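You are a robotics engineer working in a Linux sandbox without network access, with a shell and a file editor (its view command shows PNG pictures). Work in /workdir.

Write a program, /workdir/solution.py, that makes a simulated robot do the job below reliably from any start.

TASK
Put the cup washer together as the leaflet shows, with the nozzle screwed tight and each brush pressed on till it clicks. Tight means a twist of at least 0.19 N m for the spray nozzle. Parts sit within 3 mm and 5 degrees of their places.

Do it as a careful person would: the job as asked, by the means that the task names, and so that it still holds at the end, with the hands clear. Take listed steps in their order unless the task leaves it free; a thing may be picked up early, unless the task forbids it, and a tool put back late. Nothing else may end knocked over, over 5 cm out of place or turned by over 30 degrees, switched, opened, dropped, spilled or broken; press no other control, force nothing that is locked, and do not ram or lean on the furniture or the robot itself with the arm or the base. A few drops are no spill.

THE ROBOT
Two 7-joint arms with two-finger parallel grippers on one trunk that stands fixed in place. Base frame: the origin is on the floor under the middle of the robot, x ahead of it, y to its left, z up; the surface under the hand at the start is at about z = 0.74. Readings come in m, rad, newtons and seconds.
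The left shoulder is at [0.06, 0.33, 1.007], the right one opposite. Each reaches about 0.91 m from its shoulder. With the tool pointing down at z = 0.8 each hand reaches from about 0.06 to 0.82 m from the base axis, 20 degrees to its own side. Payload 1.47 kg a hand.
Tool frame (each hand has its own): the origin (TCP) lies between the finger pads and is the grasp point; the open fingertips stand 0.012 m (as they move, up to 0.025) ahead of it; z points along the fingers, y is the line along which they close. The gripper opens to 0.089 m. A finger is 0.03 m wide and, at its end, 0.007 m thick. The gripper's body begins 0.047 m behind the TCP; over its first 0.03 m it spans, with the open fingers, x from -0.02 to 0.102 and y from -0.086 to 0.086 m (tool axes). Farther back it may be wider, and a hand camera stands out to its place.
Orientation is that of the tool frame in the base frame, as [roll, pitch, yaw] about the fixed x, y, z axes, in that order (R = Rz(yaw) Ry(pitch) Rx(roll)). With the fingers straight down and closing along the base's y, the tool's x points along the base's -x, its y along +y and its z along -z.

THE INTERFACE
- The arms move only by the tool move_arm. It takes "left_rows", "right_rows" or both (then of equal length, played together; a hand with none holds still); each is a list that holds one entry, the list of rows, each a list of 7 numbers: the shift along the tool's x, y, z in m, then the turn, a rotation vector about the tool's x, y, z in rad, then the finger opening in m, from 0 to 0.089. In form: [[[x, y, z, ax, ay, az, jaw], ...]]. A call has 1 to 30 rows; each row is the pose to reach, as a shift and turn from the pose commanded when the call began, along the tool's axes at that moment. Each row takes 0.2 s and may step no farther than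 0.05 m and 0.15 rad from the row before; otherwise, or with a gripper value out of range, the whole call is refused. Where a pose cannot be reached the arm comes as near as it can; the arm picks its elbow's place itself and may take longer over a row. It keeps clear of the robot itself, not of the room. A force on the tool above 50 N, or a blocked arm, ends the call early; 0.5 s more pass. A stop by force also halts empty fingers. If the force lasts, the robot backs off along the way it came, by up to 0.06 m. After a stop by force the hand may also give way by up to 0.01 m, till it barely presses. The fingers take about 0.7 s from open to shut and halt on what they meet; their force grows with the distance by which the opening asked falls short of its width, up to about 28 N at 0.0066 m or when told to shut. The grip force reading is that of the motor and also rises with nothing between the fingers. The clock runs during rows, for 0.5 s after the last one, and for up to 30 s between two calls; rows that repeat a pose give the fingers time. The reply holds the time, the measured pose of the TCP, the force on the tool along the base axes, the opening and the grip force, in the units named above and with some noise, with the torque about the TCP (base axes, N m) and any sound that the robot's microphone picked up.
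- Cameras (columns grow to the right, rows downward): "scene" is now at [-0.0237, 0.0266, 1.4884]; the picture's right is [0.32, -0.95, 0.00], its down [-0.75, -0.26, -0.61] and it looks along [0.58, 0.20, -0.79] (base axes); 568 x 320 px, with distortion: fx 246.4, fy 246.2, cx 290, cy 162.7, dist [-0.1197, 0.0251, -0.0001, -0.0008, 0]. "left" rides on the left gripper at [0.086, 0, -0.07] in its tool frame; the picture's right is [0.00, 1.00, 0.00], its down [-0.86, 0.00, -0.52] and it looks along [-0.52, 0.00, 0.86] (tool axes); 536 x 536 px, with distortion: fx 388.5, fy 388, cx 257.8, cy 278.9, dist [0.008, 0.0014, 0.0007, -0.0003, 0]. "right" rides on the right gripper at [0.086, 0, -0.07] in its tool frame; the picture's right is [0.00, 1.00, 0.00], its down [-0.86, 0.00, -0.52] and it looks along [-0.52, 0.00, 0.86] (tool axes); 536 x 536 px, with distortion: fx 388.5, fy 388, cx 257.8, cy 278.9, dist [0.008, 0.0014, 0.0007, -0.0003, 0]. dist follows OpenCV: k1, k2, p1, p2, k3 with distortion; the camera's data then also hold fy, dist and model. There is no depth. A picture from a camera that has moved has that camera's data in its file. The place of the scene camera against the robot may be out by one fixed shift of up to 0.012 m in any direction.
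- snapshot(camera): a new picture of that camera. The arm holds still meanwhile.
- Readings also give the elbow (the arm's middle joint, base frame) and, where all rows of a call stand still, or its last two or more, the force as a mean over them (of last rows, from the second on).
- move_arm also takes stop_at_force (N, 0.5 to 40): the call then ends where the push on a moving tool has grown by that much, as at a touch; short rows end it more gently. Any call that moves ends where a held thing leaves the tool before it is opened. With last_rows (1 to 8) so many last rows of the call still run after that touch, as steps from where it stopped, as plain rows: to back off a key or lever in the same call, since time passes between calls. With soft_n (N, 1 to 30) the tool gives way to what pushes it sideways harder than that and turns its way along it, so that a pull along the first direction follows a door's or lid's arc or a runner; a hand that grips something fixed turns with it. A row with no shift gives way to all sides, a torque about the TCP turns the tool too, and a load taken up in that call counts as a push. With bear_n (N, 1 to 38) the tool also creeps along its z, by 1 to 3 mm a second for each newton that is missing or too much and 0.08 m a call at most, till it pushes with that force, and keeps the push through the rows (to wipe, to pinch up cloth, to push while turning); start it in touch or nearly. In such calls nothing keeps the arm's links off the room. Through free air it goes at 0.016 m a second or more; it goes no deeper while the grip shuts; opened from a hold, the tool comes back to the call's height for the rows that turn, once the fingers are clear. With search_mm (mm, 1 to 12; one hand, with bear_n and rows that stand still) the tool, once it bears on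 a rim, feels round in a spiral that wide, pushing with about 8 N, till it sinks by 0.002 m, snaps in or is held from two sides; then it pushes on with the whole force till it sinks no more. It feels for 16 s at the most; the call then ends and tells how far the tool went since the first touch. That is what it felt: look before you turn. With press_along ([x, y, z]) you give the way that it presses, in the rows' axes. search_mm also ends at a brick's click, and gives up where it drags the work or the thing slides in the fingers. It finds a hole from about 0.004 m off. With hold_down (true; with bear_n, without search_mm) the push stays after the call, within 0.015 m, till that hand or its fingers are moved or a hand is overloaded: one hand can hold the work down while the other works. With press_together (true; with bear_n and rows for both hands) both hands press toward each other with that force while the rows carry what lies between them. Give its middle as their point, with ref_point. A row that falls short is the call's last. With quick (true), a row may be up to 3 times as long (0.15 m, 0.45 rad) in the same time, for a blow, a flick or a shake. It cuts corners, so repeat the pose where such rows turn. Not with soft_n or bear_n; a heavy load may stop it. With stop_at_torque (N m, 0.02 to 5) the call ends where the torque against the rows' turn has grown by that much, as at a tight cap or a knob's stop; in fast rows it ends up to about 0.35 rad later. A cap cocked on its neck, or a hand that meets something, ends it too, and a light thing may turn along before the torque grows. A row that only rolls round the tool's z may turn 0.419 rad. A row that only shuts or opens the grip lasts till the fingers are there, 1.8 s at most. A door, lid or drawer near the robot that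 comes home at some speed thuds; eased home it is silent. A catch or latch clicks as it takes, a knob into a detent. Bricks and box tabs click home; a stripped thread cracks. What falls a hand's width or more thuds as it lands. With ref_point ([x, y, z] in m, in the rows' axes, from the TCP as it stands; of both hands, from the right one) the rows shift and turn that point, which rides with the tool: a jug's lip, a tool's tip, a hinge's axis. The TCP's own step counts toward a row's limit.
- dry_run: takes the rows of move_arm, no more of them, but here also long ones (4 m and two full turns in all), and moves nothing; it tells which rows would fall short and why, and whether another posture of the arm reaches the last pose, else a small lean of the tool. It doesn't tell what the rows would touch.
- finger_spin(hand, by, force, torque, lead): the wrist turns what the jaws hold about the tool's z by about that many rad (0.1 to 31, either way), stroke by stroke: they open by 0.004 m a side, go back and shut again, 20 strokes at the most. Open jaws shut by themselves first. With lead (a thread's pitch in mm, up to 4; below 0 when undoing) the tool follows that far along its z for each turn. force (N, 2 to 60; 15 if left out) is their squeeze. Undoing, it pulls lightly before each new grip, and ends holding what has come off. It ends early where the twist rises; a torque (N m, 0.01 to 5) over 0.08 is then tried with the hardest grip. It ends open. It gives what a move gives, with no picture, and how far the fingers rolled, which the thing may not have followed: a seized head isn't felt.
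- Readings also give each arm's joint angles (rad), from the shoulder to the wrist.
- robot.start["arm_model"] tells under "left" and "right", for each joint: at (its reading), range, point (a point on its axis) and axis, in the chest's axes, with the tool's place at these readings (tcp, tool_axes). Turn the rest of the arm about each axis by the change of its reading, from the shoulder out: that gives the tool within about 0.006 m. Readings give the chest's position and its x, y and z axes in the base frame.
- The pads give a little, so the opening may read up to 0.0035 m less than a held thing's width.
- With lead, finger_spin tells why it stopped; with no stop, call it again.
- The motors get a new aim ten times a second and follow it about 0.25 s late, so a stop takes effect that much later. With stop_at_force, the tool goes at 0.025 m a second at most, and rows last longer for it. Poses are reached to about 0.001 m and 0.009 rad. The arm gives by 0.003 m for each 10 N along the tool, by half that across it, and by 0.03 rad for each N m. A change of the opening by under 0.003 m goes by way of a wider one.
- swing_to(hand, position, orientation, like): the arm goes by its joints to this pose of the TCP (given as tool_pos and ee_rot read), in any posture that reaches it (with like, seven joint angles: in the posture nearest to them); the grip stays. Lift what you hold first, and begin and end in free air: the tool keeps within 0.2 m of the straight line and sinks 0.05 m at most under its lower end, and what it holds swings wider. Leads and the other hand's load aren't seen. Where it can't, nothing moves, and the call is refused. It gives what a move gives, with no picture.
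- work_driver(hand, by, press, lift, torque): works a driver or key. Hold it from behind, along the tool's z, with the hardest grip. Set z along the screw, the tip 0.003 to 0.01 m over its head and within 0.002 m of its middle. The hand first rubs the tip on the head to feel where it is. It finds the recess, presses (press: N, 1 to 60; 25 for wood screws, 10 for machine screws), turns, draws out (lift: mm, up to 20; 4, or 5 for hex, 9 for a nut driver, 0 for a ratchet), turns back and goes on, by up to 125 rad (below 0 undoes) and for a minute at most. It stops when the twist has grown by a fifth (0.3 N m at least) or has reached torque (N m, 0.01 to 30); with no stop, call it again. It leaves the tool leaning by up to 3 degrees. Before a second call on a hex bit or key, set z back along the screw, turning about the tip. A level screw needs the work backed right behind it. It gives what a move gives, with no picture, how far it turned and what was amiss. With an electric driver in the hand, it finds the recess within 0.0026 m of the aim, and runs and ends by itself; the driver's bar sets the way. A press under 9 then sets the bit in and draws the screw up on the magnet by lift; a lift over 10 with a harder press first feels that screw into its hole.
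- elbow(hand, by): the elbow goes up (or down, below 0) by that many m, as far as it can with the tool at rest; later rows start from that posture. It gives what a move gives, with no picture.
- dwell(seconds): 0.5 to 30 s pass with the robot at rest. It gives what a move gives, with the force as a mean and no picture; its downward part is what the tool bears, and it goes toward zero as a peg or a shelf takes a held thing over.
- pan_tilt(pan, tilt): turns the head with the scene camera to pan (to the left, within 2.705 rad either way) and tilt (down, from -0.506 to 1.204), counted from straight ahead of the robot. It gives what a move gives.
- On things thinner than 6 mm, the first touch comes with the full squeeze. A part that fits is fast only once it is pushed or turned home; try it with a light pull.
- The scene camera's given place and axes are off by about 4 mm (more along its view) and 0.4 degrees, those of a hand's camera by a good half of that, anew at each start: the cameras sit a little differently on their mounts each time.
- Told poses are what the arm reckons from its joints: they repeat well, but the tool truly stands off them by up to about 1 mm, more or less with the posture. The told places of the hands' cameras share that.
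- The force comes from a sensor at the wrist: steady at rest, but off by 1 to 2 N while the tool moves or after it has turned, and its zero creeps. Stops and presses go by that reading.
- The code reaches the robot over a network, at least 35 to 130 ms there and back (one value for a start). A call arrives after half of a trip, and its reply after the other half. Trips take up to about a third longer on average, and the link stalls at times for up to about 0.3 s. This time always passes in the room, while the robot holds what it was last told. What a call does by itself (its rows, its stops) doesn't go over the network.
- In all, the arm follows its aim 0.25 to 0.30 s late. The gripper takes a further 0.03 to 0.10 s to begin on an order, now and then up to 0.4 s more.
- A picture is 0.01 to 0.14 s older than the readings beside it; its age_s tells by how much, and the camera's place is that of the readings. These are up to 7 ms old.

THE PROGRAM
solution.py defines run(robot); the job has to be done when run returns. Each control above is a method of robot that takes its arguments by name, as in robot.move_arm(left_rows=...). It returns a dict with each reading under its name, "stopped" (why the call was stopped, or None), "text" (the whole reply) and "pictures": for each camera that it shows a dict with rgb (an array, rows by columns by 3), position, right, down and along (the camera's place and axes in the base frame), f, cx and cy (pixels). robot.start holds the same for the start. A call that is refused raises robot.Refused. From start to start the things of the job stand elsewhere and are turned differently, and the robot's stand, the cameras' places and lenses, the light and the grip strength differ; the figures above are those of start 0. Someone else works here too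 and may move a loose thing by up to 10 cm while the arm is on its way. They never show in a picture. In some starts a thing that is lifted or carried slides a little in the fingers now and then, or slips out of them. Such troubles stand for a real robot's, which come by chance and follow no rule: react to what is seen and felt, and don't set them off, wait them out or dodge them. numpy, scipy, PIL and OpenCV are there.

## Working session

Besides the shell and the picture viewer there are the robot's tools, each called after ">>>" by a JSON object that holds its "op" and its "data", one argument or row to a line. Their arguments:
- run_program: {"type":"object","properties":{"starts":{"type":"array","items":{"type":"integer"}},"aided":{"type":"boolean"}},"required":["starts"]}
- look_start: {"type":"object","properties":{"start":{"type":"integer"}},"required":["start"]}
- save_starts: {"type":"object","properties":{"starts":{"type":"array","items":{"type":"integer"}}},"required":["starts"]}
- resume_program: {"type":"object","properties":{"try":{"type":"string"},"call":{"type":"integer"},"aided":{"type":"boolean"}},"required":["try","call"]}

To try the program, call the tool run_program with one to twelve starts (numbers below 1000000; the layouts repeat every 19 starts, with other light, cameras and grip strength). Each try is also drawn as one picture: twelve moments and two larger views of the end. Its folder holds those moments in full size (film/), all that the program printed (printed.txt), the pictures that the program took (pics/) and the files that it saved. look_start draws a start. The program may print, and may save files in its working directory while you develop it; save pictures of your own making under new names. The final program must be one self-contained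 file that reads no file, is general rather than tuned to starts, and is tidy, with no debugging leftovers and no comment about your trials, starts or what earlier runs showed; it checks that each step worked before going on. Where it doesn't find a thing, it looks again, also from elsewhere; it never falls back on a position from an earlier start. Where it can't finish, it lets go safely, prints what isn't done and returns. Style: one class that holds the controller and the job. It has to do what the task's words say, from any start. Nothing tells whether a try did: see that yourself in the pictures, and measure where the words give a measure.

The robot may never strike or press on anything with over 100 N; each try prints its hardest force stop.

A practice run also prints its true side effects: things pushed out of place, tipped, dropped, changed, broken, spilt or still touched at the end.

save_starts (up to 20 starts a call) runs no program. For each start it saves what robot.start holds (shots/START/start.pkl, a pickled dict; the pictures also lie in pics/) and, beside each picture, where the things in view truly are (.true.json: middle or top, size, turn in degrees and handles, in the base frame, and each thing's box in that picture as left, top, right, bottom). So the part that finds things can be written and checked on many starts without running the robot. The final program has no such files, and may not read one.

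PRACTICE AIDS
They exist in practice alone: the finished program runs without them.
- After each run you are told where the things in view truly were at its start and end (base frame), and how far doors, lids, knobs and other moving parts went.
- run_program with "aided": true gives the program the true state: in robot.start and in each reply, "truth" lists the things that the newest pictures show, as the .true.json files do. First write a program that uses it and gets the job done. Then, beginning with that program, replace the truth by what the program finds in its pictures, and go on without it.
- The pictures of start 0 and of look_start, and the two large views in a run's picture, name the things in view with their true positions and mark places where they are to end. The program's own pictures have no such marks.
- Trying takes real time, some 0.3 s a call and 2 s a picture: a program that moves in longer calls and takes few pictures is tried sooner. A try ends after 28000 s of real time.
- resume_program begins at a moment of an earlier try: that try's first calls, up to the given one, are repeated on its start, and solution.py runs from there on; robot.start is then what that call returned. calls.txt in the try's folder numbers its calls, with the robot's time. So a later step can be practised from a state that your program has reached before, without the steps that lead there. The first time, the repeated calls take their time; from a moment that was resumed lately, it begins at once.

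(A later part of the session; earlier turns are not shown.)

```bash
cd /workdir && wc -l src/*.py && cat src/head.py && cat src/job.py
```

```text
   77 src/dev.py
  137 src/find.py
  194 src/head.py
  573 src/job.py
  272 src/motion.py
  147 src/vision.py
 1400 total
"""Puts the cup washer together as its leaflet shows: strainer, star, nozzle, tall brush, two short brushes.

The left arm does the work and finds everything with its hand camera. Lengths are in m, angles in rad.
"""

from itertools import product
from types import SimpleNamespace

import cv2
import numpy as np
from scipy.ndimage import distance_transform_edt, gaussian_filter1d, map_coordinates
from scipy.spatial.transform import Rotation

UP = np.array([0.0, 0.0, 1.0])
TABLE = 0.74

SHOULDER = {"left": np.array([0.06, 0.33, 1.007]), "right": np.array([0.06, -0.33, 1.007])}
REACH = 0.632
ROLL_LIMIT = np.radians(150)
ELBOW_ROOM = 0.153
CAMERA = np.array([0.086, 0.0, -0.07])
SIGHT = np.array([-0.517, 0.0, 0.856])
FINGER_ENDS = np.array([[-0.015, 0.0, 0.0252], [0.015, 0.0, 0.0252]])
OPEN = 0.089
MARGIN = 0.025
SLIDE = 0.03
TILTS = np.radians([-31, 51])

# The washer's base has its origin on the table under the post, and its x along the row of pegs.
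DECK = 0.016
POST_TOP = 0.063
PEG_TOP = 0.035
BASE_PEGS = (0.146, 0.088, 0.204)
REST_PEGS = (0.088, 0.0, -0.088)
NOZZLE_TIGHT = 0.052
SPRAY_HOLE = 0.023
TWIST = 0.26


def turn(vector):
    return Rotation.from_rotvec(vector).as_matrix()


def wrap(angle):
    return (angle + np.pi) % (2 * np.pi) - np.pi


def ramp(value, low, high):
    return np.clip((value - low) / (high - low), 0.0, 1.0)


def pose(position, axes=None, yaw=0.0):
    return SimpleNamespace(p=np.array(position, float), R=turn(yaw * UP) if axes is None else axes)


def placed(frame, points):
    return frame.p + np.asarray(points) @ frame.R.T


def joined(frame, inner):
    return pose(placed(frame, inner.p), frame.R @ inner.R)


def inverse(frame):
    return pose(-frame.p @ frame.R, frame.R.T)


def raised(frame, height):
    return pose(frame.p + height * UP, frame.R)


def apart(one, other):
    return np.linalg.norm((one.p - other.p)[:2])


def yaw_of(frame):
    return np.arctan2(frame.R[1, 0], frame.R[0, 0])


def tilt_of(frame):
    return np.arccos(min(1.0, abs(frame.R[2, 2])))


def middle(frame, shape):
    return placed(frame, [0, 0, shape.height / 2])


def attitude(heading, tilt=0.0):
    """Axes of a tool that points down, with its camera toward heading and its fingers tilted that way."""
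    return Rotation.from_euler("ZY", [heading, -tilt]).as_matrix() @ np.diag([1.0, -1.0, -1.0])


def bearing(position, hand="left"):
    return np.arctan2(*(position - SHOULDER[hand])[1::-1])


def unpacked(tool, near):
    """A tool pose as position, heading (in the turn nearest to near) and lean (a level rotation vector)."""
    lean = np.cross(-UP, tool.R[:, 2]) / np.sinc(tilt_of(tool) / np.pi)
    return np.r_[tool.p, near + wrap(yaw_of(pose(tool.p, turn(-lean) @ tool.R)) - near), lean]


def packed(values):
    return pose(values[:3], turn(values[4:]) @ attitude(values[3]))


def stretch(tool):
    """How far the left arm has to stretch from shoulder to wrist for this pose."""
    arm = tool.p - 0.2467 * tool.R[:, 2] - SHOULDER["left"]
    along = arm @ tool.R[:, 2]
    return np.hypot(along, np.linalg.norm(arm - along * tool.R[:, 2]) - 0.0767)


def wrist(tool):
    """The left wrist's angles for this pose with the elbow up: the forearm's twist, the bend, and the tool's roll."""
    root = tool.p - 0.2467 * tool.R[:, 2]
    plane, outward = turn(bearing(root) * UP), attitude(bearing(root))[:, 0]
    for _ in range(3):
        arm = root - 0.0767 * outward - SHOULDER["left"]
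        span = np.linalg.norm(arm)
        dip = np.arccos(min(1.0, (span ** 2 + 0.0347) / (0.7024 * span))) - np.arcsin(arm[2] / span) + 0.2226
        forearm = plane @ turn([0, dip, 0])
        ahead, left, up = tool.R[:, 2] @ forearm
        outward = (forearm[:, 0] - ahead * tool.R[:, 2]) / max(np.hypot(left, up), 1e-6)
        plane = turn(np.arctan2(arm[1], arm[0]) * UP)
    return np.arctan2(-left, -up), np.arccos(ahead), np.arctan2(outward @ tool.R[:, 1], outward @ tool.R[:, 0])


def fingertip(opening):
    """How far the fingertips stand ahead of the TCP."""
    return np.interp(opening, [0.024, 0.035, 0.05, 0.07, 0.089], [0.0252, 0.0244, 0.0228, 0.0185, 0.012])


def outside(first, second):
    """Signed distance from a corner, given those from its two faces."""
    return np.hypot(np.maximum(first, 0), np.maximum(second, 0)) + np.minimum(np.maximum(first, second), 0)


def square(half, cell):
    """A level grid of points around the origin."""
    steps = np.arange(-half, half + 1e-5, cell)
    return np.stack(np.meshgrid(steps, steps, [0.0], indexing="ij"), -1)[:, :, 0]


def block(xs, ys, zs):
    return np.array([[x, y, z] for x in xs for y in ys for z in zs], float)


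def lathe(*rings):
    """Corner points of a round convex body, from (radius, height) pairs."""
    angles = np.linspace(0, 2 * np.pi, 32, endpoint=False)
    return np.array([[r * np.cos(a), r * np.sin(a), z] for r, z in rings for a in angles])


# A shape is a set of convex solids in its own frame, whose origin lies under its axis.
# Seeking: its footprint at the height "level" is matched to the feature "colour" and has to score "enough".
# Fitting: the outline of "solids" above "sill" is matched to the feature "look"; "hides" only cover things.
# Handling: the point "ahead" of the TCP goes to the height "grasp" on its axis, with the fingers open by "jaw";
# they then measure "width". Turns by "pitch" leave it as it was. It has its full radius up to the height "brim".
# Carried, it needs the room of a rounded disc, "bulk": height on its axis, flat radius, round radius.
PLATE = SimpleNamespace(
    name="base", colour="pale", level=DECK, cell=0.004, turns=np.arange(0, 180, 3), enough=0.6,
    look="bright", sill=0.0134,
    solids=[np.vstack([block([-0.0593 + inset, 0.2357 - inset], [inset - 0.0576, 0.0576 - inset], [z])
                       for inset, z in ((0, 0), (0, 0.0135), (0.0007, 0.0153), (0.0025, DECK))])],
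    hides=[lathe((0.053, DECK), (0.053, 0.033)), block([0.074, 0.102], [0.055, 0.085], [0.008]),
           block([0.074, 0.102], [-0.055, -0.085], [0.008])])
REST = SimpleNamespace(
    name="brush rest", colour="wood", level=DECK, cell=0.002, turns=np.arange(-90, 90, 3), enough=0.35,
    look="grain", sill=0.0, solids=[block([-0.125, 0.125], [-0.03, 0.03], [DECK])], hides=[])
STRAINER = SimpleNamespace(
    name="strainer", colour="dots", level=0.003, cell=0.001, turns=[0], enough=0.3,
    look="dots", sill=0.0, solids=[lathe((r, 0.003)) for r in (0.0185, 0.0265, 0.0345, 0.0405)],
    hides=[lathe((0.0125, 0.0), (0.0125, 0.016))], slack=[0.004, 0.004, 0.002, 0.03, 0.03, 0],
    radius=0.0455, brim=0.004, height=0.016, bulk=(0, 0.0455, 0),
    grasp=0.0045, ahead=0.025, jaw=0.042, width=0.0245, pitch=np.radians(10))
STAR_ARM = np.r_[block([0.011], [-0.0048, 0.0048], [0.0, 0.0102]), block([0.0429], [-0.0034, 0.0034], [0.0, 0.0065])]
STAR = SimpleNamespace(
    name="star", colour="red", level=0.007, cell=0.002, turns=np.arange(0, 60, 5), enough=0.4,
    look="red", sill=0.0, hides=[], slack=[0.004, 0.004, 0.002, 0.03, 0.03, 0.1],
    solids=[lathe((0.0122, 0.0), (0.0122, 0.016))] + [STAR_ARM @ turn(k * np.pi / 3 * UP) for k in range(6)],
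    radius=0.043, brim=0.009, height=0.016, bulk=(0, 0.043, 0),
    grasp=0.0102, ahead=0.025, jaw=0.036, width=0.0245, pitch=np.radians(60))
NOZZLE = SimpleNamespace(
    name="nozzle", colour="brass", level=0.013, cell=0.001, turns=[0], enough=0.3,
    look="brass", sill=0.0, solids=[lathe((0.0124, 0.0), (0.0124, 0.0115), (0.006, 0.022))], hides=[],
    slack=[0.004, 0.004, 0, 0, 0, 0],
    radius=0.0125, brim=0.022, height=0.022, bulk=(0.011, 0, 0.015),
    grasp=0.0025, ahead=0.025, jaw=0.042, width=0.0245, pitch=np.radians(10))
BORE = SimpleNamespace(look="dark", sill=0.0, solids=[lathe((0.0053, 0.0))], hides=[])
TALL_BRUSH, SHORT_BRUSH = BRUSHES = [SimpleNamespace(
    name=name, radius=0.0245, brim=height, height=height, bulk=(-SLIDE, 0.0245, 0),
    grasp=height - 0.03, ahead=0.0, jaw=0.074, width=0.0485, pitch=np.radians(10))
    for name, height in (("tall brush", 0.16), ("short brush", 0.125))]

    # ------------------------------------------------------------------ surveying the table

    def clear_hands(self):
        """Park the right hand out of the way, and bring the left one up with its camera facing outward."""
        start = self.posture("right")
        above, parked = start.copy(), start.copy()
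        above[2] = max(start[2], TABLE + 0.31)
        parked[:3] = SHOULDER["right"] + [0.3, -0.09, 0.09]
        parked[3] = np.clip(start[3], -2.1, 2.1)
        self.follow(np.array([start, above, parked]), 0.04, "right")
        start = self.posture()
        above = np.r_[start[0], min(start[1] - 0.04, SHOULDER["left"][1]), TABLE + 0.36, start[3:]]
        ready = unpacked(pose(SHOULDER["left"] + [0.42, -0.05, 0.11], attitude(0, 0.35)), 0)
        if not self.follow(np.array([start, above, ready]), 0.04):
            raise RuntimeError("the left arm could not get over the table")
        self.swing(self.swivelled())

    def overview(self, x, y):
        """Take a picture from high over this spot of the table."""
        goal = pose([x - 0.09, y, TABLE + 0.38], attitude(0, 0.35))
        while stretch(goal) > REACH:
            goal.p += 0.05 * (SHOULDER["left"] - goal.p) * [1, 1, 0]
        self.travel(goal)
        return self.snapshot()

    def find_base(self):
        """Find the washer's base, and at which of its ends the basin lies."""
        x, y = self.tool().p[:2] + [0.09, 0]
        for ahead, left in ((0, 0), (0, -0.2), (0.1, -0.05), (-0.1, -0.05), (0, -0.45)):
            view = self.overview(x + ahead, y + left)
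            self.balance(view)
            found = self.seek([view], PLATE, view.place, 0.4)
            if found.score > PLATE.enough:
                ends = [found, pose(placed(found, [0.1764, 0, 0]), yaw=yaw_of(found) + np.pi)]
                rim = lathe(*[(r, 0.03) for r in np.arange(0.042, 0.056, 0.002)])
                self.plate = max(ends, key=lambda end: self.share(view, "dots", placed(end, rim)))
                return view
        raise RuntimeError("the washer's base was not found")

    def map_room(self, views):
        """Model the wall along the table's left edge, and the leaflet or whatever else leans back behind the base."""
        post = self.plate.p
        grid, table, _ = self.top_view(views, "table", pose(post), 0.5, 0.005)
        pale = self.top_view(views, "pale", pose(post), 0.5, 0.005)[1]
        x, y = grid[:, 0, 0], grid[0, :, 1]
        beyond = (table[np.abs(x - post[0] + 0.05) < 0.12].mean(0) < 0.3) & (y > post[1] + 0.07)
        edge = y[beyond].min(initial=y[-1])
        self.wall = edge + 0.02
        self.room = [[post[0], self.wall + 1, 0, 2, 1, 0, 3, 0]]
        local = placed(inverse(self.plate), grid)
        base = (np.abs(local[..., 1]) < 0.09) & (np.abs(local[..., 0] - 0.088) < 0.022)
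        paper = np.uint8((table < 0.3) & (pale > 0.5) & ~base & (grid[..., 0] > post[0] + 0.06))
        paper = cv2.morphologyEx(paper, cv2.MORPH_OPEN, np.ones((3, 3))) > 0
        for band in np.arange(y[0], edge, 0.03):
            rows = paper[:, np.abs(y - band) < 0.018].any(1)
            if rows.any():
                self.room.append([x[rows].min() + 0.2, band, 0, 0.203, 0.018, 0, TABLE + 0.27, 0.5])

    def survey(self):
        """Map the table and make a first note of where every part lies."""
        views = [self.find_base()]
        views += [self.overview(self.plate.p[0], self.plate.p[1] - right) for right in (0.03, 0.32)]
        self.plate = self.fit(views[:2], PLATE, self.plate, [0.01, 0.01, 0, 0, 0, 0.05])
        self.map_room(views)
        self.spot_rest(views)
        if self.rest:
            self.count_brushes(views[-1])
        for part in self.parts[:3]:
            self.spot(part, views)
        self.calibrate(views[1:])

    def calibrate(self, views):
        """Look at the base from all sides, to learn both its exact pose and how the camera sits on the hand."""
        stands = [(0.146, 0.23, -90), (0, 0.15, -100), (0, 0.15, -10), (0, 0.15, 80), (0, 0.15, 150), (0.146, 0.23, 90)]
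        for x, height, heading in stands:
            goal = pose(placed(self.plate, [x, 0, height]), attitude(np.radians(heading)))
            while stretch(goal) > REACH:
                goal.p[0] -= 0.01
            self.travel(goal)
            self.settle_elbow()
            views = views + [self.snapshot()]
        self.plate = self.fit(views, PLATE, self.plate, [0.01, 0.01, 0, 0, 0, 0.03],
                              reaches=(14, 10, 7, 4, 3, 3), calibrate=True)
        if self.plate.quality < 0.6:
            raise RuntimeError("the washer's base could not be measured")
        seats = [[0, 0, 0.020], [0, 0, 0.036], [0, 0, 0.058]] + [[x, 0, DECK] for x in BASE_PEGS]
        for part, seat in zip(self.parts, seats):
            part.seat = joined(self.plate, pose(seat))

    # ------------------------------------------------------------------ finding the small parts

    def support(self, point):
        """The height over the table of what a loose part would lie on at this point."""
        x, y, _ = placed(inverse(self.plate), point)
        if np.hypot(x, y) < 0.045:
            return 0.023 if self.parts[0].done else 0.02
        return DECK if -0.059 < x < 0.236 and abs(y) < 0.058 else 0.0

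    def spot(self, part, views):
        """Note the best match for a small part in these wide pictures."""
        matches = []
        for view in views:
            shun = list(self.decoys)
            for _ in range(3):
                found = self.seek([view], part.shape, view.place + 0.4 * view.axes[2], 0.35, shun=shun)
                if found.score < part.shape.enough:
                    break
                if part.shape is not NOZZLE or self.metallic(view, found):
                    matches.append(found)
                    break
                shun.append(found.p)
        part.frame = max(matches, key=lambda match: match.score, default=None)

    def metallic(self, view, frame):
        """Tell brass from yellow plastic: seen from above, its flank is darker than what it stands on."""
        flank, ground = (self.project(view, placed(frame, lathe(*[(r, z) for r in radii])))
                         for radii, z in (((0.005, 0.007, 0.009, 0.011), 0.012), ((0.025, 0.03), 0.0)))
        flank = flank[self.sample(self.look(view, "brass"), flank) > 0.9]
        own, around = (self.sample(self.look(view, "light"), pixels) for pixels in (flank, ground))
        return len(own) > 0 and np.percentile(own, 30) < 0.97 * np.percentile(around, 60)

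    def wide_views(self):
        """Fresh pictures of the whole table, then from other sides of what may have been hidden."""
        x, y = self.plate.p[:2]
        self.set_jaw(OPEN)
        yield [self.overview(x, y - right) for right in (0.03, 0.32)]
< truncated lines 330-484 >
...beside = self.measure_rest(side)
            if beside and part.frame:
                self.travel(raised(self.choose(self.grips(part), part.shape.jaw, 0.06, 0.0, part), 0.06))
                above = self.snapshot()
                again = self.fit_rest([above], (12, 7, 4, 3))
                if again.quality > 0.45 and apart(again, self.rest) < 0.003:
                    self.rest = self.fit_rest([beside, above], (4, 3, 3))
                    self.count_brushes(beside)
                    if part.frame:
                        return self.nearest_grip(part)
        raise RuntimeError(f"no {part.shape.name} was found on the rest")

    # ------------------------------------------------------------------ handling parts

    @staticmethod
    def grip(part, heading, tilt):
        """The tool's pose for a grip across the part's axis, with the fingers' lower corners kept off the table."""
        shape = part.shape
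        upright = pose(part.frame.p, part.frame.R @ turn(-yaw_of(part.frame) * UP))
        axes = (upright.R if tilt_of(upright) > 0.05 else np.eye(3)) @ attitude(heading, tilt)
        height = shape.grasp + (0.013 * abs(np.sin(tilt)) if shape.ahead else 0)
        return pose(placed(upright, height * UP) - shape.ahead * axes[:, 2], axes)

    def grips(self, part):
        tilts = (0, 10, -10, 20, -20) + ((30, -30) if part.shape in BRUSHES else ())
        return [self.grip(part, heading, tilt)
                for tilt in np.radians(tilts) for heading in np.radians(np.arange(-180, 180, 7.5))]

    def nearest_grip(self, part):
        """The grip on the part as it lies now that is turned most like the tool."""
        return max(self.grips(part), key=lambda grip: np.sum(grip.R * self.tool().R))

    def pinches(self, part):
        """Grips on the knurl of a nozzle that lies any way up; square, deep ones that can right it far take least."""
        axis, knurl = part.frame.R[:, 2], placed(part.frame, [0, 0, 0.0065])
        floor, goals = placed(part.frame, NOZZLE.solids[0])[:, 2].min(), []
        for heading, tilt in product(range(0, 360, 15), (-30, -20, -10, 0, 15, 30)):
            axes = attitude(np.arctan2(axis[1], axis[0]) + np.radians(heading), np.radians(tilt))
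            across, askew, along = axis @ axes
            upright = np.arctan2(across, -along)
            for depth, aside in product((0.007, 0.005, 0.003, 0.001, -0.002), (0, -0.004, 0.004, -0.008, 0.008)):
                goal = pose(knurl - axes @ [aside, 0, NOZZLE.ahead - depth], axes)
                covered = depth + 0.0065 * abs(along)
                goal.effort = (6 * abs(askew) + 2 * abs(upright - np.clip(upright, *TILTS)) + 0.3 * tilt_of(goal)
                               + 300 * max(0.008 - covered, 0) + 50 * abs(aside))
                if covered > 0.003 and placed(goal, FINGER_ENDS)[:, 2].min() > floor + 0.002:
                    goals.append(goal)
        return goals

    def take(self, part, grip, play=0.004):
        """Close the fingers on the part and lift it off what it stands on."""
        shape = part.shape
        self.move(pose([*grip.p[:2], self.tool().p[2] - 0.003], grip.R))
        self.move(grip, 0.004, stop_at_force=5)
        if np.linalg.norm(self.tool().p - grip.p) > 0.0035:
            raise RuntimeError(f"the fingers met something beside the {shape.name}")
        self.set_jaw(0.0)
        if abs(self.width() - shape.width) > play:
            raise RuntimeError(f"the fingers did not close properly on the {shape.name}")
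        part.source, part.hold = self.tool(), joined(inverse(self.tool()), part.frame)
        part.hold.p[1] -= middle(part.hold, shape)[1]
        self.load, part.done = part, False
        on_post = apart(part.frame, self.plate) < 0.06
        self.rise(max(0.032 + SLIDE * (shape in BRUSHES), on_post * (TABLE + POST_TOP + 0.01 - part.frame.p[2])), 0.006)

    def lay_down(self, part, ahead, left):
        """Set the held part on the table near this spot, counted from the post, as upright as it will stay."""
        shape, goals = part.shape, []
        upright = np.arctan2(part.hold.R[0, 2], -part.hold.R[2, 2])
        for lean, heading in product(np.radians([0, 15, 28, 40, 88, 128, 180]), np.radians(range(-140, 141, 20))):
            tilt = upright - np.sign(upright) * lean
            if TILTS[0] < tilt < TILTS[1] and (shape is NOZZLE or lean == 0):
                tool = pose(np.zeros(3), attitude(heading, tilt))
                inner = joined(tool, part.hold)
                bottom = placed(inner, np.vstack(shape.solids))[:, 2].min()
                lowest = min(bottom, placed(tool, FINGER_ENDS)[:, 2].min())
                for x, y in product((-0.02, 0, 0.02), (-0.08, -0.04, 0, 0.03, 0.06)):
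                    spot = self.plate.p + [ahead + x, left + y, 0] - [*middle(inner, shape)[:2], lowest]
                    goals.append(pose(spot, tool.R))
                    goals[-1].effort = (2 * lean + 0.5 * abs(tilt) + 100 * (bottom - lowest) + 4 * np.hypot(x, y)
                                        + 2 * max(-tool.R[1, 2], 0))
        goal = self.choose(goals, shape.width + 0.02, 0.03, room=0.012)
        self.travel(raised(goal, 0.03))
        self.move(raised(goal, 0.008), 0.006)
        self.move(goal, 0.002, stop_at_force=3)
        self.release()

    def held(self):
        """The pose of the part in the hand, measured anew in a picture."""
        part, shape = self.load, self.load.shape
        expected = joined(self.tool(), part.hold)
        if shape in BRUSHES:
            return expected
        view = self.snapshot()
        found = self.measure(view, shape, expected, shape.slack)
        if found.quality < 0.6:
            slides = [pose(expected.p + slide * view.tool.R[:, 0], expected.R) for slide in (-0.008, 0, 0.008)]
            slack = np.array(shape.slack) * [1, 1, 2, 4, 4, 2]
            found = max((self.measure(view, shape, start, slack) for start in slides), key=lambda f: f.quality)
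        if found.quality < 0.4:
            raise RuntimeError(f"the {shape.name} could not be made out between the fingers")
        part.hold = joined(inverse(view.tool), found)
        return found

    def line_up(self, part, entry):
        """Carry the held part to just over the height entry, upright and right over its seat; give the tool's pose."""
        shape, seat = part.shape, part.seat

        def setting(steps):
            return joined(pose(seat.p, yaw=yaw_of(seat) + steps * shape.pitch), inverse(part.hold))

        height = entry + 0.012 + SLIDE * (shape in BRUSHES) - seat.p[2]
        prefer = np.pi / 2 if shape is NOZZLE else None
        self.held()
        settings = [setting(steps) for steps in range(round(2 * np.pi / shape.pitch))]
        self.load = None
        try:
            goal = self.choose(settings, shape.width + 0.02, height + 0.02, prefer, part)
        finally:
            self.load = part
        self.travel(raised(goal, height + 0.006))
        for _ in range(4):
            self.move(raised(goal, height))
            frame = self.held()
            goal = setting(round((yaw_of(frame) - yaw_of(seat)) / shape.pitch))
            if apart(frame, seat) < 0.0015 and np.trace(goal.R.T @ self.tool().R) > 3 - 0.03 ** 2:
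                return goal
        raise RuntimeError(f"the {shape.name} would not line up")

    def insert(self, part, entry):
        """Lower the held part onto its post or peg; where it lands on top, try again close by.

        A brush may have slid in the fingers, so only its click tells that it is on.
        """
        goal, brush = self.line_up(part, entry), part.shape in BRUSHES
        depth = entry - part.seat.p[2]
        above = depth + 0.005 + SLIDE * brush
        offsets = [np.zeros(3)] + [radius * attitude(angle)[:, 0] for radius, count in ((0.002, 6), (0.004, 10))
                                   for angle in np.arange(count) * 2 * np.pi / count]
        self.clicked = False
        for offset in offsets:
            self.move(pose(goal.p + offset + above * UP, goal.R))
            before, left = np.inf, above
            while left > 0.002 and left < before - 0.0003 and not (brush and self.clicked):
                self.move(raised(self.tool(), -left - 0.002), 0.003 if brush else 0.002, stop_at_force=4 + 2 * brush)
                before, left = left, self.tool().p[2] - goal.p[2]
            if self.press(left < depth - 0.008) if brush else left < max(0.5 * depth, depth - 0.008):
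                return
            self.rise(above - left if brush else 0.005)
        raise RuntimeError(f"the {part.shape.name} would not go on")

    def press(self, entered):
        """Press the held brush down, harder if it is surely on its peg; tell whether it clicked."""
        for force in (12, 18, 25) if entered else (13,):
            self.stay(6, bear_n=force, press_along=(-UP @ self.tool().R).tolist())
            if self.clicked:
                break
        return self.clicked

    def release(self):
        """Open the fingers and take them up and away from what they held."""
        part, self.load = self.load, None
        if part:
            part.frame = joined(self.tool(), part.hold)
        self.set_jaw(part.shape.width + 0.02 if part else max(self.jaw["left"], min(OPEN, self.width() + 0.02)))
        self.rise(0.08)

    def let_go(self):
        """After a setback, put what is held back where it came from, and get the hand and the arm free."""
        cramped = "blocked" in (self.state.get("stopped") or "") or abs(self.state["left_joint angles"][4]) > 2
        try:
            if self.load:
                source, above = self.load.source, 0.035 + SLIDE * (self.load.shape in BRUSHES)
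                self.rise(above)
                self.travel(raised(source, above))
                self.move(raised(source, -0.002), 0.002, stop_at_force=4)
        except (RuntimeError, self.robot.Refused):
            if self.load:
                self.move(raised(self.tool(), -0.2), 0.004, stop_at_force=4)
        finally:
            if self.load or self.jaw["left"] == 0 or self.clearance() < 0.012:
                self.release()
        if cramped:
            self.travel(pose(SHOULDER["left"] + [0.42, -0.2, 0.11], attitude(0)))
            self.swing(self.swivelled())

    # ------------------------------------------------------------------ the job

    def put_on_post(self, part):
        grip = self.approach_part(part)
        if part.done:
            return
        self.take(part, grip)
        self.insert(part, TABLE + POST_TOP)
        self.release()
        self.settle_elbow()
        self.inspect(part)
        if not part.done:
            raise RuntimeError(f"the {part.shape.name} is not seated on the post")

    def stand_up(self, part):
        """Get the nozzle upright again, on the post or in the open; each grip turns it a part of the way."""
        star = self.parts[1]
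        for _ in range(8):
            self.size_up(part)
            upright, off_post = part.frame.R[2, 2] > 0.99, apart(part.frame, self.plate)
            part.done = upright and off_post < 0.003
            if part.done or (upright and off_post > 0.075 and part.frame.p[2] < TABLE + DECK + 0.001):
                return
            self.set_jaw(0.036)
            grip = self.best(self.pinches(part), 0.036, 0.05, skip=part)
            if grip:
                self.travel(raised(grip, 0.05))
                self.take(part, grip, 0.007)
                self.lay_down(part, -0.15, 0.0)
            elif off_post < 0.06 and star.done:
                grip = self.choose(self.grips(star), STAR.jaw, 0.05, skip=star)
                self.travel(raised(grip, 0.05))
                self.take(star, grip)
                self.lay_down(star, -0.14, -0.11)
            else:
                raise RuntimeError("the nozzle lies where the fingers cannot take it")
        raise RuntimeError("the nozzle would not stand upright")

    def screw_on(self, part):
        """Set the nozzle on the post and turn it down, stroke by stroke, with the camera clear of the leaflet."""
        part.tries += 1
        if part.tries > 1:
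            self.stand_up(part)
            if not part.done:
                self.parts[1].done = False
                self.put_on_post(self.parts[1])
        if not part.done:
            self.put_on_post(part)
        start = pose(self.plate.p + 0.082 * UP, attitude(bearing(self.plate.p) + ROLL_LIMIT))
        self.set_jaw(0.038)
        self.travel(raised(start, 0.05))
        self.settle_elbow()
        for _ in range(24):
            self.move(start, 0.01)
            self.move(start)
            reply = self.call("finger_spin", hand="left", by=2.0, force=15, torque=TWIST, lead=1.5)
            if reply["stopped"] or "stopped" in reply["text"]:
                break
        tight = "rose to the torque" in reply["text"]
        self.stay()
        self.rise(0.06)
        down = self.measure(self.snapshot(), NOZZLE, raised(self.plate, NOZZLE_TIGHT), NOZZLE.slack)
        if not (tight and down.quality > 0.45 and apart(down, self.plate) < 0.002):
            raise RuntimeError("the nozzle is not screwed down tight")

    def press_on(self, part):
        self.take(part, self.approach_brush(part))
        self.insert(part, TABLE + PEG_TOP)
        part.done = True
        self.release()
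        part.frame = part.seat

    def persist(self, step, *arguments):
        """Do a step; after a setback get the hand free and begin it again, a few times."""
        for attempt in range(10):
            try:
                if attempt:
                    self.let_go()
                return step(*arguments)
            except (RuntimeError, self.robot.Refused) as setback:
                print(f"Setback: {setback}.")
        self.let_go()
        raise RuntimeError("too many setbacks")

    def run(self):
        strainer, star, nozzle, tall, inner, outer = self.parts
        steps = [("find the washer's base", self.survey),
                 ("put the strainer on", self.put_on_post, strainer),
                 ("put the star on", self.put_on_post, star),
                 ("screw the nozzle tight", self.screw_on, nozzle),
                 ("press the tall brush on", self.press_on, tall),
                 ("press the inner short brush on", self.press_on, inner),
                 ("press the outer short brush on", self.press_on, outer)]
        try:
            self.clear_hands()
            while steps:
                self.persist(*steps[0][1:])
                steps.pop(0)
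            print("The cup washer is put together.")
        except (RuntimeError, self.robot.Refused) as setback:
            print(f"Gave up: {setback}. Not done: {'; '.join(step[0] for step in steps)}.")
        try:
            if self.plate:
                self.overview(self.plate.p[0], self.plate.p[1] - 0.1)
        except (RuntimeError, self.robot.Refused) as setback:
            print(f"The hand stays where it is: {setback}.")
```

```bash
cd /workdir && cat src/find.py
```

```text
    # ------------------------------------------------------------------ finding things

    def share(self, view, look, points):
        """The mean of a feature where these points appear."""
        return self.sample(self.look(view, look), self.project(view, points)).mean()

    def top_view(self, views, look, plane, half, cell):
        """A feature as seen square on to a plane: the grid, the feature's highest value, and where it was seen."""
        grid = placed(plane, square(half, cell))
        value, seen = np.zeros((2, *grid.shape[:2]), np.float32)
        for view in views:
            pixels = self.project(view, grid)
            clear = self.sample(1 - view.fingers, pixels)
            value = np.maximum(value, clear * self.sample(self.look(view, look), pixels))
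            seen = np.maximum(seen, clear)
        return grid, value, seen

    @staticmethod
    def stencil(shape, yaw):
        """The shape's footprint and the border around it, as two averaging kernels."""
        size = int(np.ceil((max(np.linalg.norm(s[:, :2], axis=1).max() for s in shape.solids) + 0.014) / shape.cell))
        inside = np.zeros((2 * size + 1, 2 * size + 1), np.float32)
        for solid in shape.solids:
            flat = (solid @ turn(yaw * UP).T)[:, 1::-1] / shape.cell + size
            hull = cv2.convexHull(np.int32(np.round(16 * flat)))
            if shape is STRAINER:
                cv2.polylines(inside, [hull], True, 1, 2, shift=4)
            else:
                cv2.fillConvexPoly(inside, hull, 1, shift=4)
        gap = distance_transform_edt(inside == 0) * shape.cell
        border = np.float32((gap > 0) & (gap < 0.0035) if shape is STRAINER else (gap > 0.003) & (gap < 0.013))
        return inside / inside.sum(), border / border.sum()

    def seek(self, views, shape, centre, half, lift=0.0, shun=(), lean=(0, 0, 0)):
        """The pose near centre at which the shape's footprint best matches its colour, with a score up to 1."""
        axes = turn(lean)
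        plane = pose([*centre[:2], TABLE + lift] + shape.level * axes[:, 2], axes)
        grid, value, seen = self.top_view(views, shape.colour, plane, half, shape.cell)
        allowed = np.ones(value.shape, bool)
        for spot in shun:
            allowed &= np.linalg.norm(grid[..., :2] - spot[:2], axis=2) > 0.025
        best = pose(centre)
        best.score = -1.0
        for yaw in np.radians(shape.turns):
            inside, border = self.stencil(shape, yaw)
            within = cv2.filter2D(value, -1, inside, borderType=cv2.BORDER_CONSTANT)
            around = cv2.filter2D(value + 0.1 * (1 - seen), -1, border, borderType=cv2.BORDER_CONSTANT)
            if shape is STRAINER:
                score = 1.5 * (within - around) / (within + around + 0.08)
            else:
                score = within - around * (3 if shape is NOZZLE else 1)
            index = np.unravel_index(np.argmax(score * allowed), score.shape)
            if score[index] > best.score:
                best = pose(grid[index] - shape.level * axes[:, 2], axes @ turn(yaw * UP))
                best.score = float(score[index])
        return best

    def leaning(self, view, shape, near):
        """Seek a flat part that may lean on something, with its lowest edge on the table or on the base."""
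        def attempt(half, floor, tilt, heading):
            return self.seek([view], shape, near, half, floor + shape.radius * np.sin(tilt), self.decoys,
                             tilt * attitude(heading)[:, 0])

        leans = [(0, 0), *np.radians(list(product((12, 23, 34), range(0, 360, 30))))]
        for half, floors in ((0.14, [0.0]), (0.08, [0.0, 0.02])):
            found = max((attempt(half, floor, *lean) for floor in floors for lean in leans), key=lambda f: f.score)
            near = found.p
        return found

    def orifice(self, views, top, reach, rises=(0.0,)):
        """Seek the nozzle's spray hole, a dot darker than all around it, near top; give its place and its clarity."""
        offsets, found = square(reach + 0.003, 0.0002), []
        shifts = np.int32(np.round(13 * lathe((1, 0))[::2, :2]))
        for rise in rises:
            grid, contrasts = top + rise * UP + offsets, []
            for view in views:
                core = cv2.GaussianBlur(self.sample(self.look(view, "dark"), self.project(view, grid)), (0, 0), 3)
                contrasts.append(core - np.max([np.roll(core, shift, (0, 1)) for shift in shifts], 0))
            contrast = np.median(contrasts, 0) * (np.linalg.norm(offsets, axis=2) < reach)
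            index = np.unravel_index(np.argmax(contrast), contrast.shape)
            found.append((grid[index], contrast[index]))
        place, contrast = max(found, key=lambda match: match[1])
        return place, float(ramp(contrast, 0.1, 0.25))

    def measure(self, view, shape, frame, slack):
        """Fit an upright small part in a close picture; the quality runs from 0 to 1."""
        reach = 0.003 * view.focal[0] / np.linalg.norm(frame.p - view.place) if shape is STRAINER else 12
        found = self.fit([view], shape, frame, slack, reaches=(reach, 6, 4, 3, 3))
        if shape is STRAINER:
            found.quality = min(1.0, found.quality / 0.4)
        if shape is NOZZLE:
            top = placed(found, [0, 0, SPRAY_HOLE])
            place, clarity = self.orifice([view], top, 0.005)
            found.p, found.quality = found.p + place - top, clarity * float(ramp(found.quality, 0.05, 0.25))
        return found

    def lump(self, views, near):
        """The middle of the brass lump near a point: where the lines of sight to it meet."""
        weights, sums = 0.01 * np.eye(3), 0.01 * near
        for view in views:
            found = self.seek([view], NOZZLE, near, 0.05, near[2] - TABLE - NOZZLE.level)
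            sight = found.p + NOZZLE.level * UP - self.camera(view)[0]
            across = (np.eye(3) - np.outer(sight, sight) / (sight @ sight)) * max(found.score, 0) ** 2
            weights, sums = weights + across, sums + across @ self.camera(view)[0]
        return np.linalg.solve(weights, sums)

    def grooved(self, views, frame):
        """How clearly the grooves of the knurl run along the axis of a nozzle in this pose, from -1 to 1."""
        knurl = lathe(*[(0.0124, z) for z in (0.003, 0.006, 0.009)])
        normals, axis, changes = (knurl * [1, 1, 0] / 0.0124) @ frame.R.T, frame.R[:, 2], np.zeros(2)
        for view in views:
            facing = normals @ (view.place - frame.p) > 0.5 * np.linalg.norm(view.place - frame.p)
            points = placed(frame, knurl[facing])
            for i, step in enumerate((0.0005 * axis, 0.0005 * np.cross(axis, normals[facing]))):
                shades = self.sample(self.look(view, "dark"), self.project(view, [points - step, points + step]))
                changes[i] += np.minimum(np.abs(shades[1] - shades[0]), 0.2).sum()
        return (changes[1] - changes[0]) / (changes.sum() + 0.5)

    def any_way_up(self, views, near):
        """Fit a fallen nozzle, by its spray hole if that shows and else by its outline and bore; None if none fits."""
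        centre = self.lump(views, near)
        tip, clarity = self.orifice(views, centre, 0.011, np.arange(0.004, 0.016, 0.001))
        axis = (tip - centre) / np.linalg.norm(tip - centre)
        if clarity > 0.45 and axis[2] > 0.5:
            axes = np.eye(3) if axis[2] > 0.93 else turn(np.cross(UP, axis) / np.sinc(np.arccos(axis[2]) / np.pi))
            return pose(tip - SPRAY_HOLE * axes[:, 2], axes)
        fits = []
        for heading, tilt in [(0, 180), *product(range(0, 360, 30), (90, 128))]:
            axes = Rotation.from_euler("ZY", [heading, tilt], degrees=True).as_matrix()
            start = pose(centre - 0.009 * axes[:, 2], axes)
            bores = [(view, BORE) for view in views
                     if (start.p - view.place) @ axes[:, 2] > 0.25 * np.linalg.norm(start.p - view.place)]
            fits.append(self.fit(views, NOZZLE, start, [0.004] * 3 + [0.1] * 3, reaches=(10, 6, 4, 3), extra=bores))
            fits[-1].quality += 0.4 * self.grooved(views, fits[-1])
        best = max(fits, key=lambda found: found.quality)
        return best if best.quality > 0.5 else None
```

```bash
cd /workdir && sed -n 128,296p src/job.py
```

```text
        for heading in np.radians([-90, 90]):
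            for ahead, right in ((-0.14, -0.03), (0.02, 0.0), (0.0, 0.3), (-0.16, 0.25), (-0.08, 0.5)):
                yield [self.look_at(np.array([x + ahead, y - right, TABLE]), 0.38, heading)]

    def search(self, part):
        for views in self.wide_views():
            self.spot(part, views)
            if part.frame:
                return
        self.decoys = []
        raise RuntimeError(f"the {part.shape.name} was not found")

    def disregard(self, part):
        self.decoys.append(part.frame.p)
        part.frame = None

    def inspect(self, part):
        """Measure a small part from close by; tell how far that is from where it was thought to be."""
        view, shape, before = self.snapshot(), part.shape, part.frame
        if apart(before, part.seat) < 0.05:
            part.frame = self.seated(view, part)
            if part.frame:
                return 0.0
        found = self.seek([view], shape, before.p, 0.14, before.p[2] - TABLE, self.decoys)
        found = self.seek([view], shape, found.p, 0.08, self.support(found.p), self.decoys)
        part.frame = None
        if found.score < shape.enough:
            return np.inf
        fitted = self.measure(view, shape, found, shape.slack)
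        if fitted.quality < 0.6 and shape is not NOZZLE:
            slack = np.array(shape.slack) * [2, 2, 5, 7, 7, 1]
            starts = [self.seek([view], shape, found.p, 0.1, lift) for lift in (0.0, 0.01, 0.02, 0.035, 0.05)]
            fitted = max((self.measure(view, shape, start, slack) for start in starts), key=lambda f: f.quality)
        if fitted.quality > 0.45:
            part.frame = fitted
        elif apart(found, before) > 0.015:
            part.frame = found
        else:
            self.decoys.append(found.p)
            return np.inf
        return apart(part.frame, before)

    def seated(self, view, part):
        """The part's pose if the picture shows it down on the post, else None."""
        shape, seat = part.shape, part.seat
        found = self.seek([view], shape, seat.p, 0.08, seat.p[2] - TABLE)
        if found.score < shape.enough or apart(found, seat) > 0.006:
            return None
        found = self.measure(view, shape, found, np.array(shape.slack) * [1, 1, 0.3, 1, 1, 1])
        if found.quality < 0.45 or np.linalg.norm(found.p - seat.p) > 0.0028 or tilt_of(found) > 0.07:
            return None
        part.done = shape is not STAR or abs(wrap(6 * (yaw_of(found) - yaw_of(seat)))) / 6 < 0.055
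        return found

    def approach_part(self, part):
        """Bring the open fingers just over a small part, following it until two looks agree; give the grip."""
        for _ in range(10):
            if not part.frame:
                self.search(part)
            self.set_jaw(part.shape.jaw)
            grip = self.best(self.grips(part), part.shape.jaw, 0.08, skip=part)
            if not grip:
                self.disregard(part)
                continue
            self.travel(raised(grip, 0.08))
            shift = self.inspect(part)
            if part.done:
                return None
            if shift < 0.004:
                self.move(raised(self.nearest_grip(part), 0.028))
                if self.inspect(part) < 0.002:
                    return self.nearest_grip(part)
                self.rise(0.05)
        raise RuntimeError(f"the {part.shape.name} could not be pinned down")

    def size_up(self, part):
        """Find a nozzle that may have fallen, and measure from four sides how it lies."""
        self.set_jaw(OPEN)
        for _ in range(8):
            if not part.frame:
                self.search(part)
            near = middle(part.frame, NOZZLE)
            view = self.look_at(near, 0.28, self.posture()[3]) if self.in_sight(near) else None
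            found = view and self.seek([view], NOZZLE, near, 0.2, self.support(near), self.decoys)
            if not found or found.score < NOZZLE.enough:
                found = part.frame
            part.frame, near = found, middle(found, NOZZLE)
            if not self.in_sight(near):
                self.disregard(part)
                continue
            headings = bearing(near) + np.radians([135, 45, -45, -135]) * np.sign(self.posture()[3] + 1e-6)
            part.frame = self.any_way_up([self.look_at(near, 0.17, heading) for heading in headings], near)
            if part.frame:
                sunk = placed(part.frame, NOZZLE.solids[0])[:, 2].min() - TABLE - self.support(near)
                part.frame.p[2] -= sunk * (sunk < 0.007)
                return
            if hasattr(found, "score"):
                self.decoys.append(found.p)
        raise RuntimeError("the nozzle could not be made out")

    def in_sight(self, point):
        return self.best(self.viewpoints(point, 0.17, 0.0), OPEN, room=0.018) is not None

    # ------------------------------------------------------------------ finding the brushes

    def spot_rest(self, views):
        found = self.seek(views, REST, views[-1].place + 0.4 * views[-1].axes[2], 0.4)
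        self.rest = found if found.score > REST.enough else None

    def count_brushes(self, view):
        """Note which brush stands on which peg of the rest: around a bare peg there is bright wood."""
        waiting = [part for part in self.parts[3:] if not part.done]
        for part in waiting:
            part.frame = None
        top = placed(self.rest, block(np.linspace(-0.115, 0.115, 24), [-0.022, 0, 0.022], [DECK]))
        bright = np.percentile(self.sample(self.look(view, "light"), self.project(view, top)), 80)
        for x in REST_PEGS:
            foot = joined(self.rest, pose([x, 0, DECK]))
            ring = placed(foot, lathe((0.01, 0), (0.014, 0)))
            if self.share(view, "wood", ring) < 0.85 or self.share(view, "light", ring) < 0.4 * bright:
                blue = self.share(view, "blue", placed(foot, lathe((0.008, 0.06), (0.008, 0.1)))) > 0.15
                free = [part for part in waiting if not part.frame and (blue or part.shape is SHORT_BRUSH)]
                if free:
                    free[0].frame = foot

    def fit_rest(self, views, reaches):
        brushes = [placed(part.frame, lathe((0.028, 0), (0.028, part.shape.height)))
                   for part in self.parts[3:] if part.frame]
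        return self.fit(views, REST, self.rest, [0.008, 0.008, 0, 0, 0, 0.04], brushes, reaches)

    def measure_rest(self, side):
        """Look at the rest from one of its long sides, where both its ends show; give the picture if it fits."""
        if not self.rest:
            for views in self.wide_views():
                self.spot_rest(views)
                if self.rest:
                    break
            else:
                raise RuntimeError("the brush rest was not found")
        before = self.rest
        view = self.look_at(before.p, 0.4, yaw_of(before) + side * np.pi / 2)
        self.spot_rest([view])
        if not self.rest:
            return None
        for reaches in ((20, 12, 7), (7, 4, 3, 3)):
            self.count_brushes(view)
            self.rest = self.fit_rest([view], reaches)
        self.count_brushes(view)
        return view if self.rest.quality > 0.55 and apart(self.rest, before) < 0.04 else None

    def approach_brush(self, part):
        """Bring the open fingers just over a brush on the rest, as two looks agree on it; give the grip."""
        self.set_jaw(part.shape.jaw)
        for side in (1, 1, -1, 1, -1, 1):
            beside = self.measure_rest(side)
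            if beside and part.frame:
                self.travel(raised(self.choose(self.grips(part), part.shape.jaw, 0.06, 0.0, part), 0.06))
                above = self.snapshot()
                again = self.fit_rest([above], (12, 7, 4, 3))
                if again.quality > 0.45 and apart(again, self.rest) < 0.003:
                    self.rest = self.fit_rest([beside, above], (4, 3, 3))
                    self.count_brushes(beside)
                    if part.frame:
                        return self.nearest_grip(part)
        raise RuntimeError(f"no {part.shape.name} was found on the rest")

    # ------------------------------------------------------------------ handling parts

    @staticmethod
```

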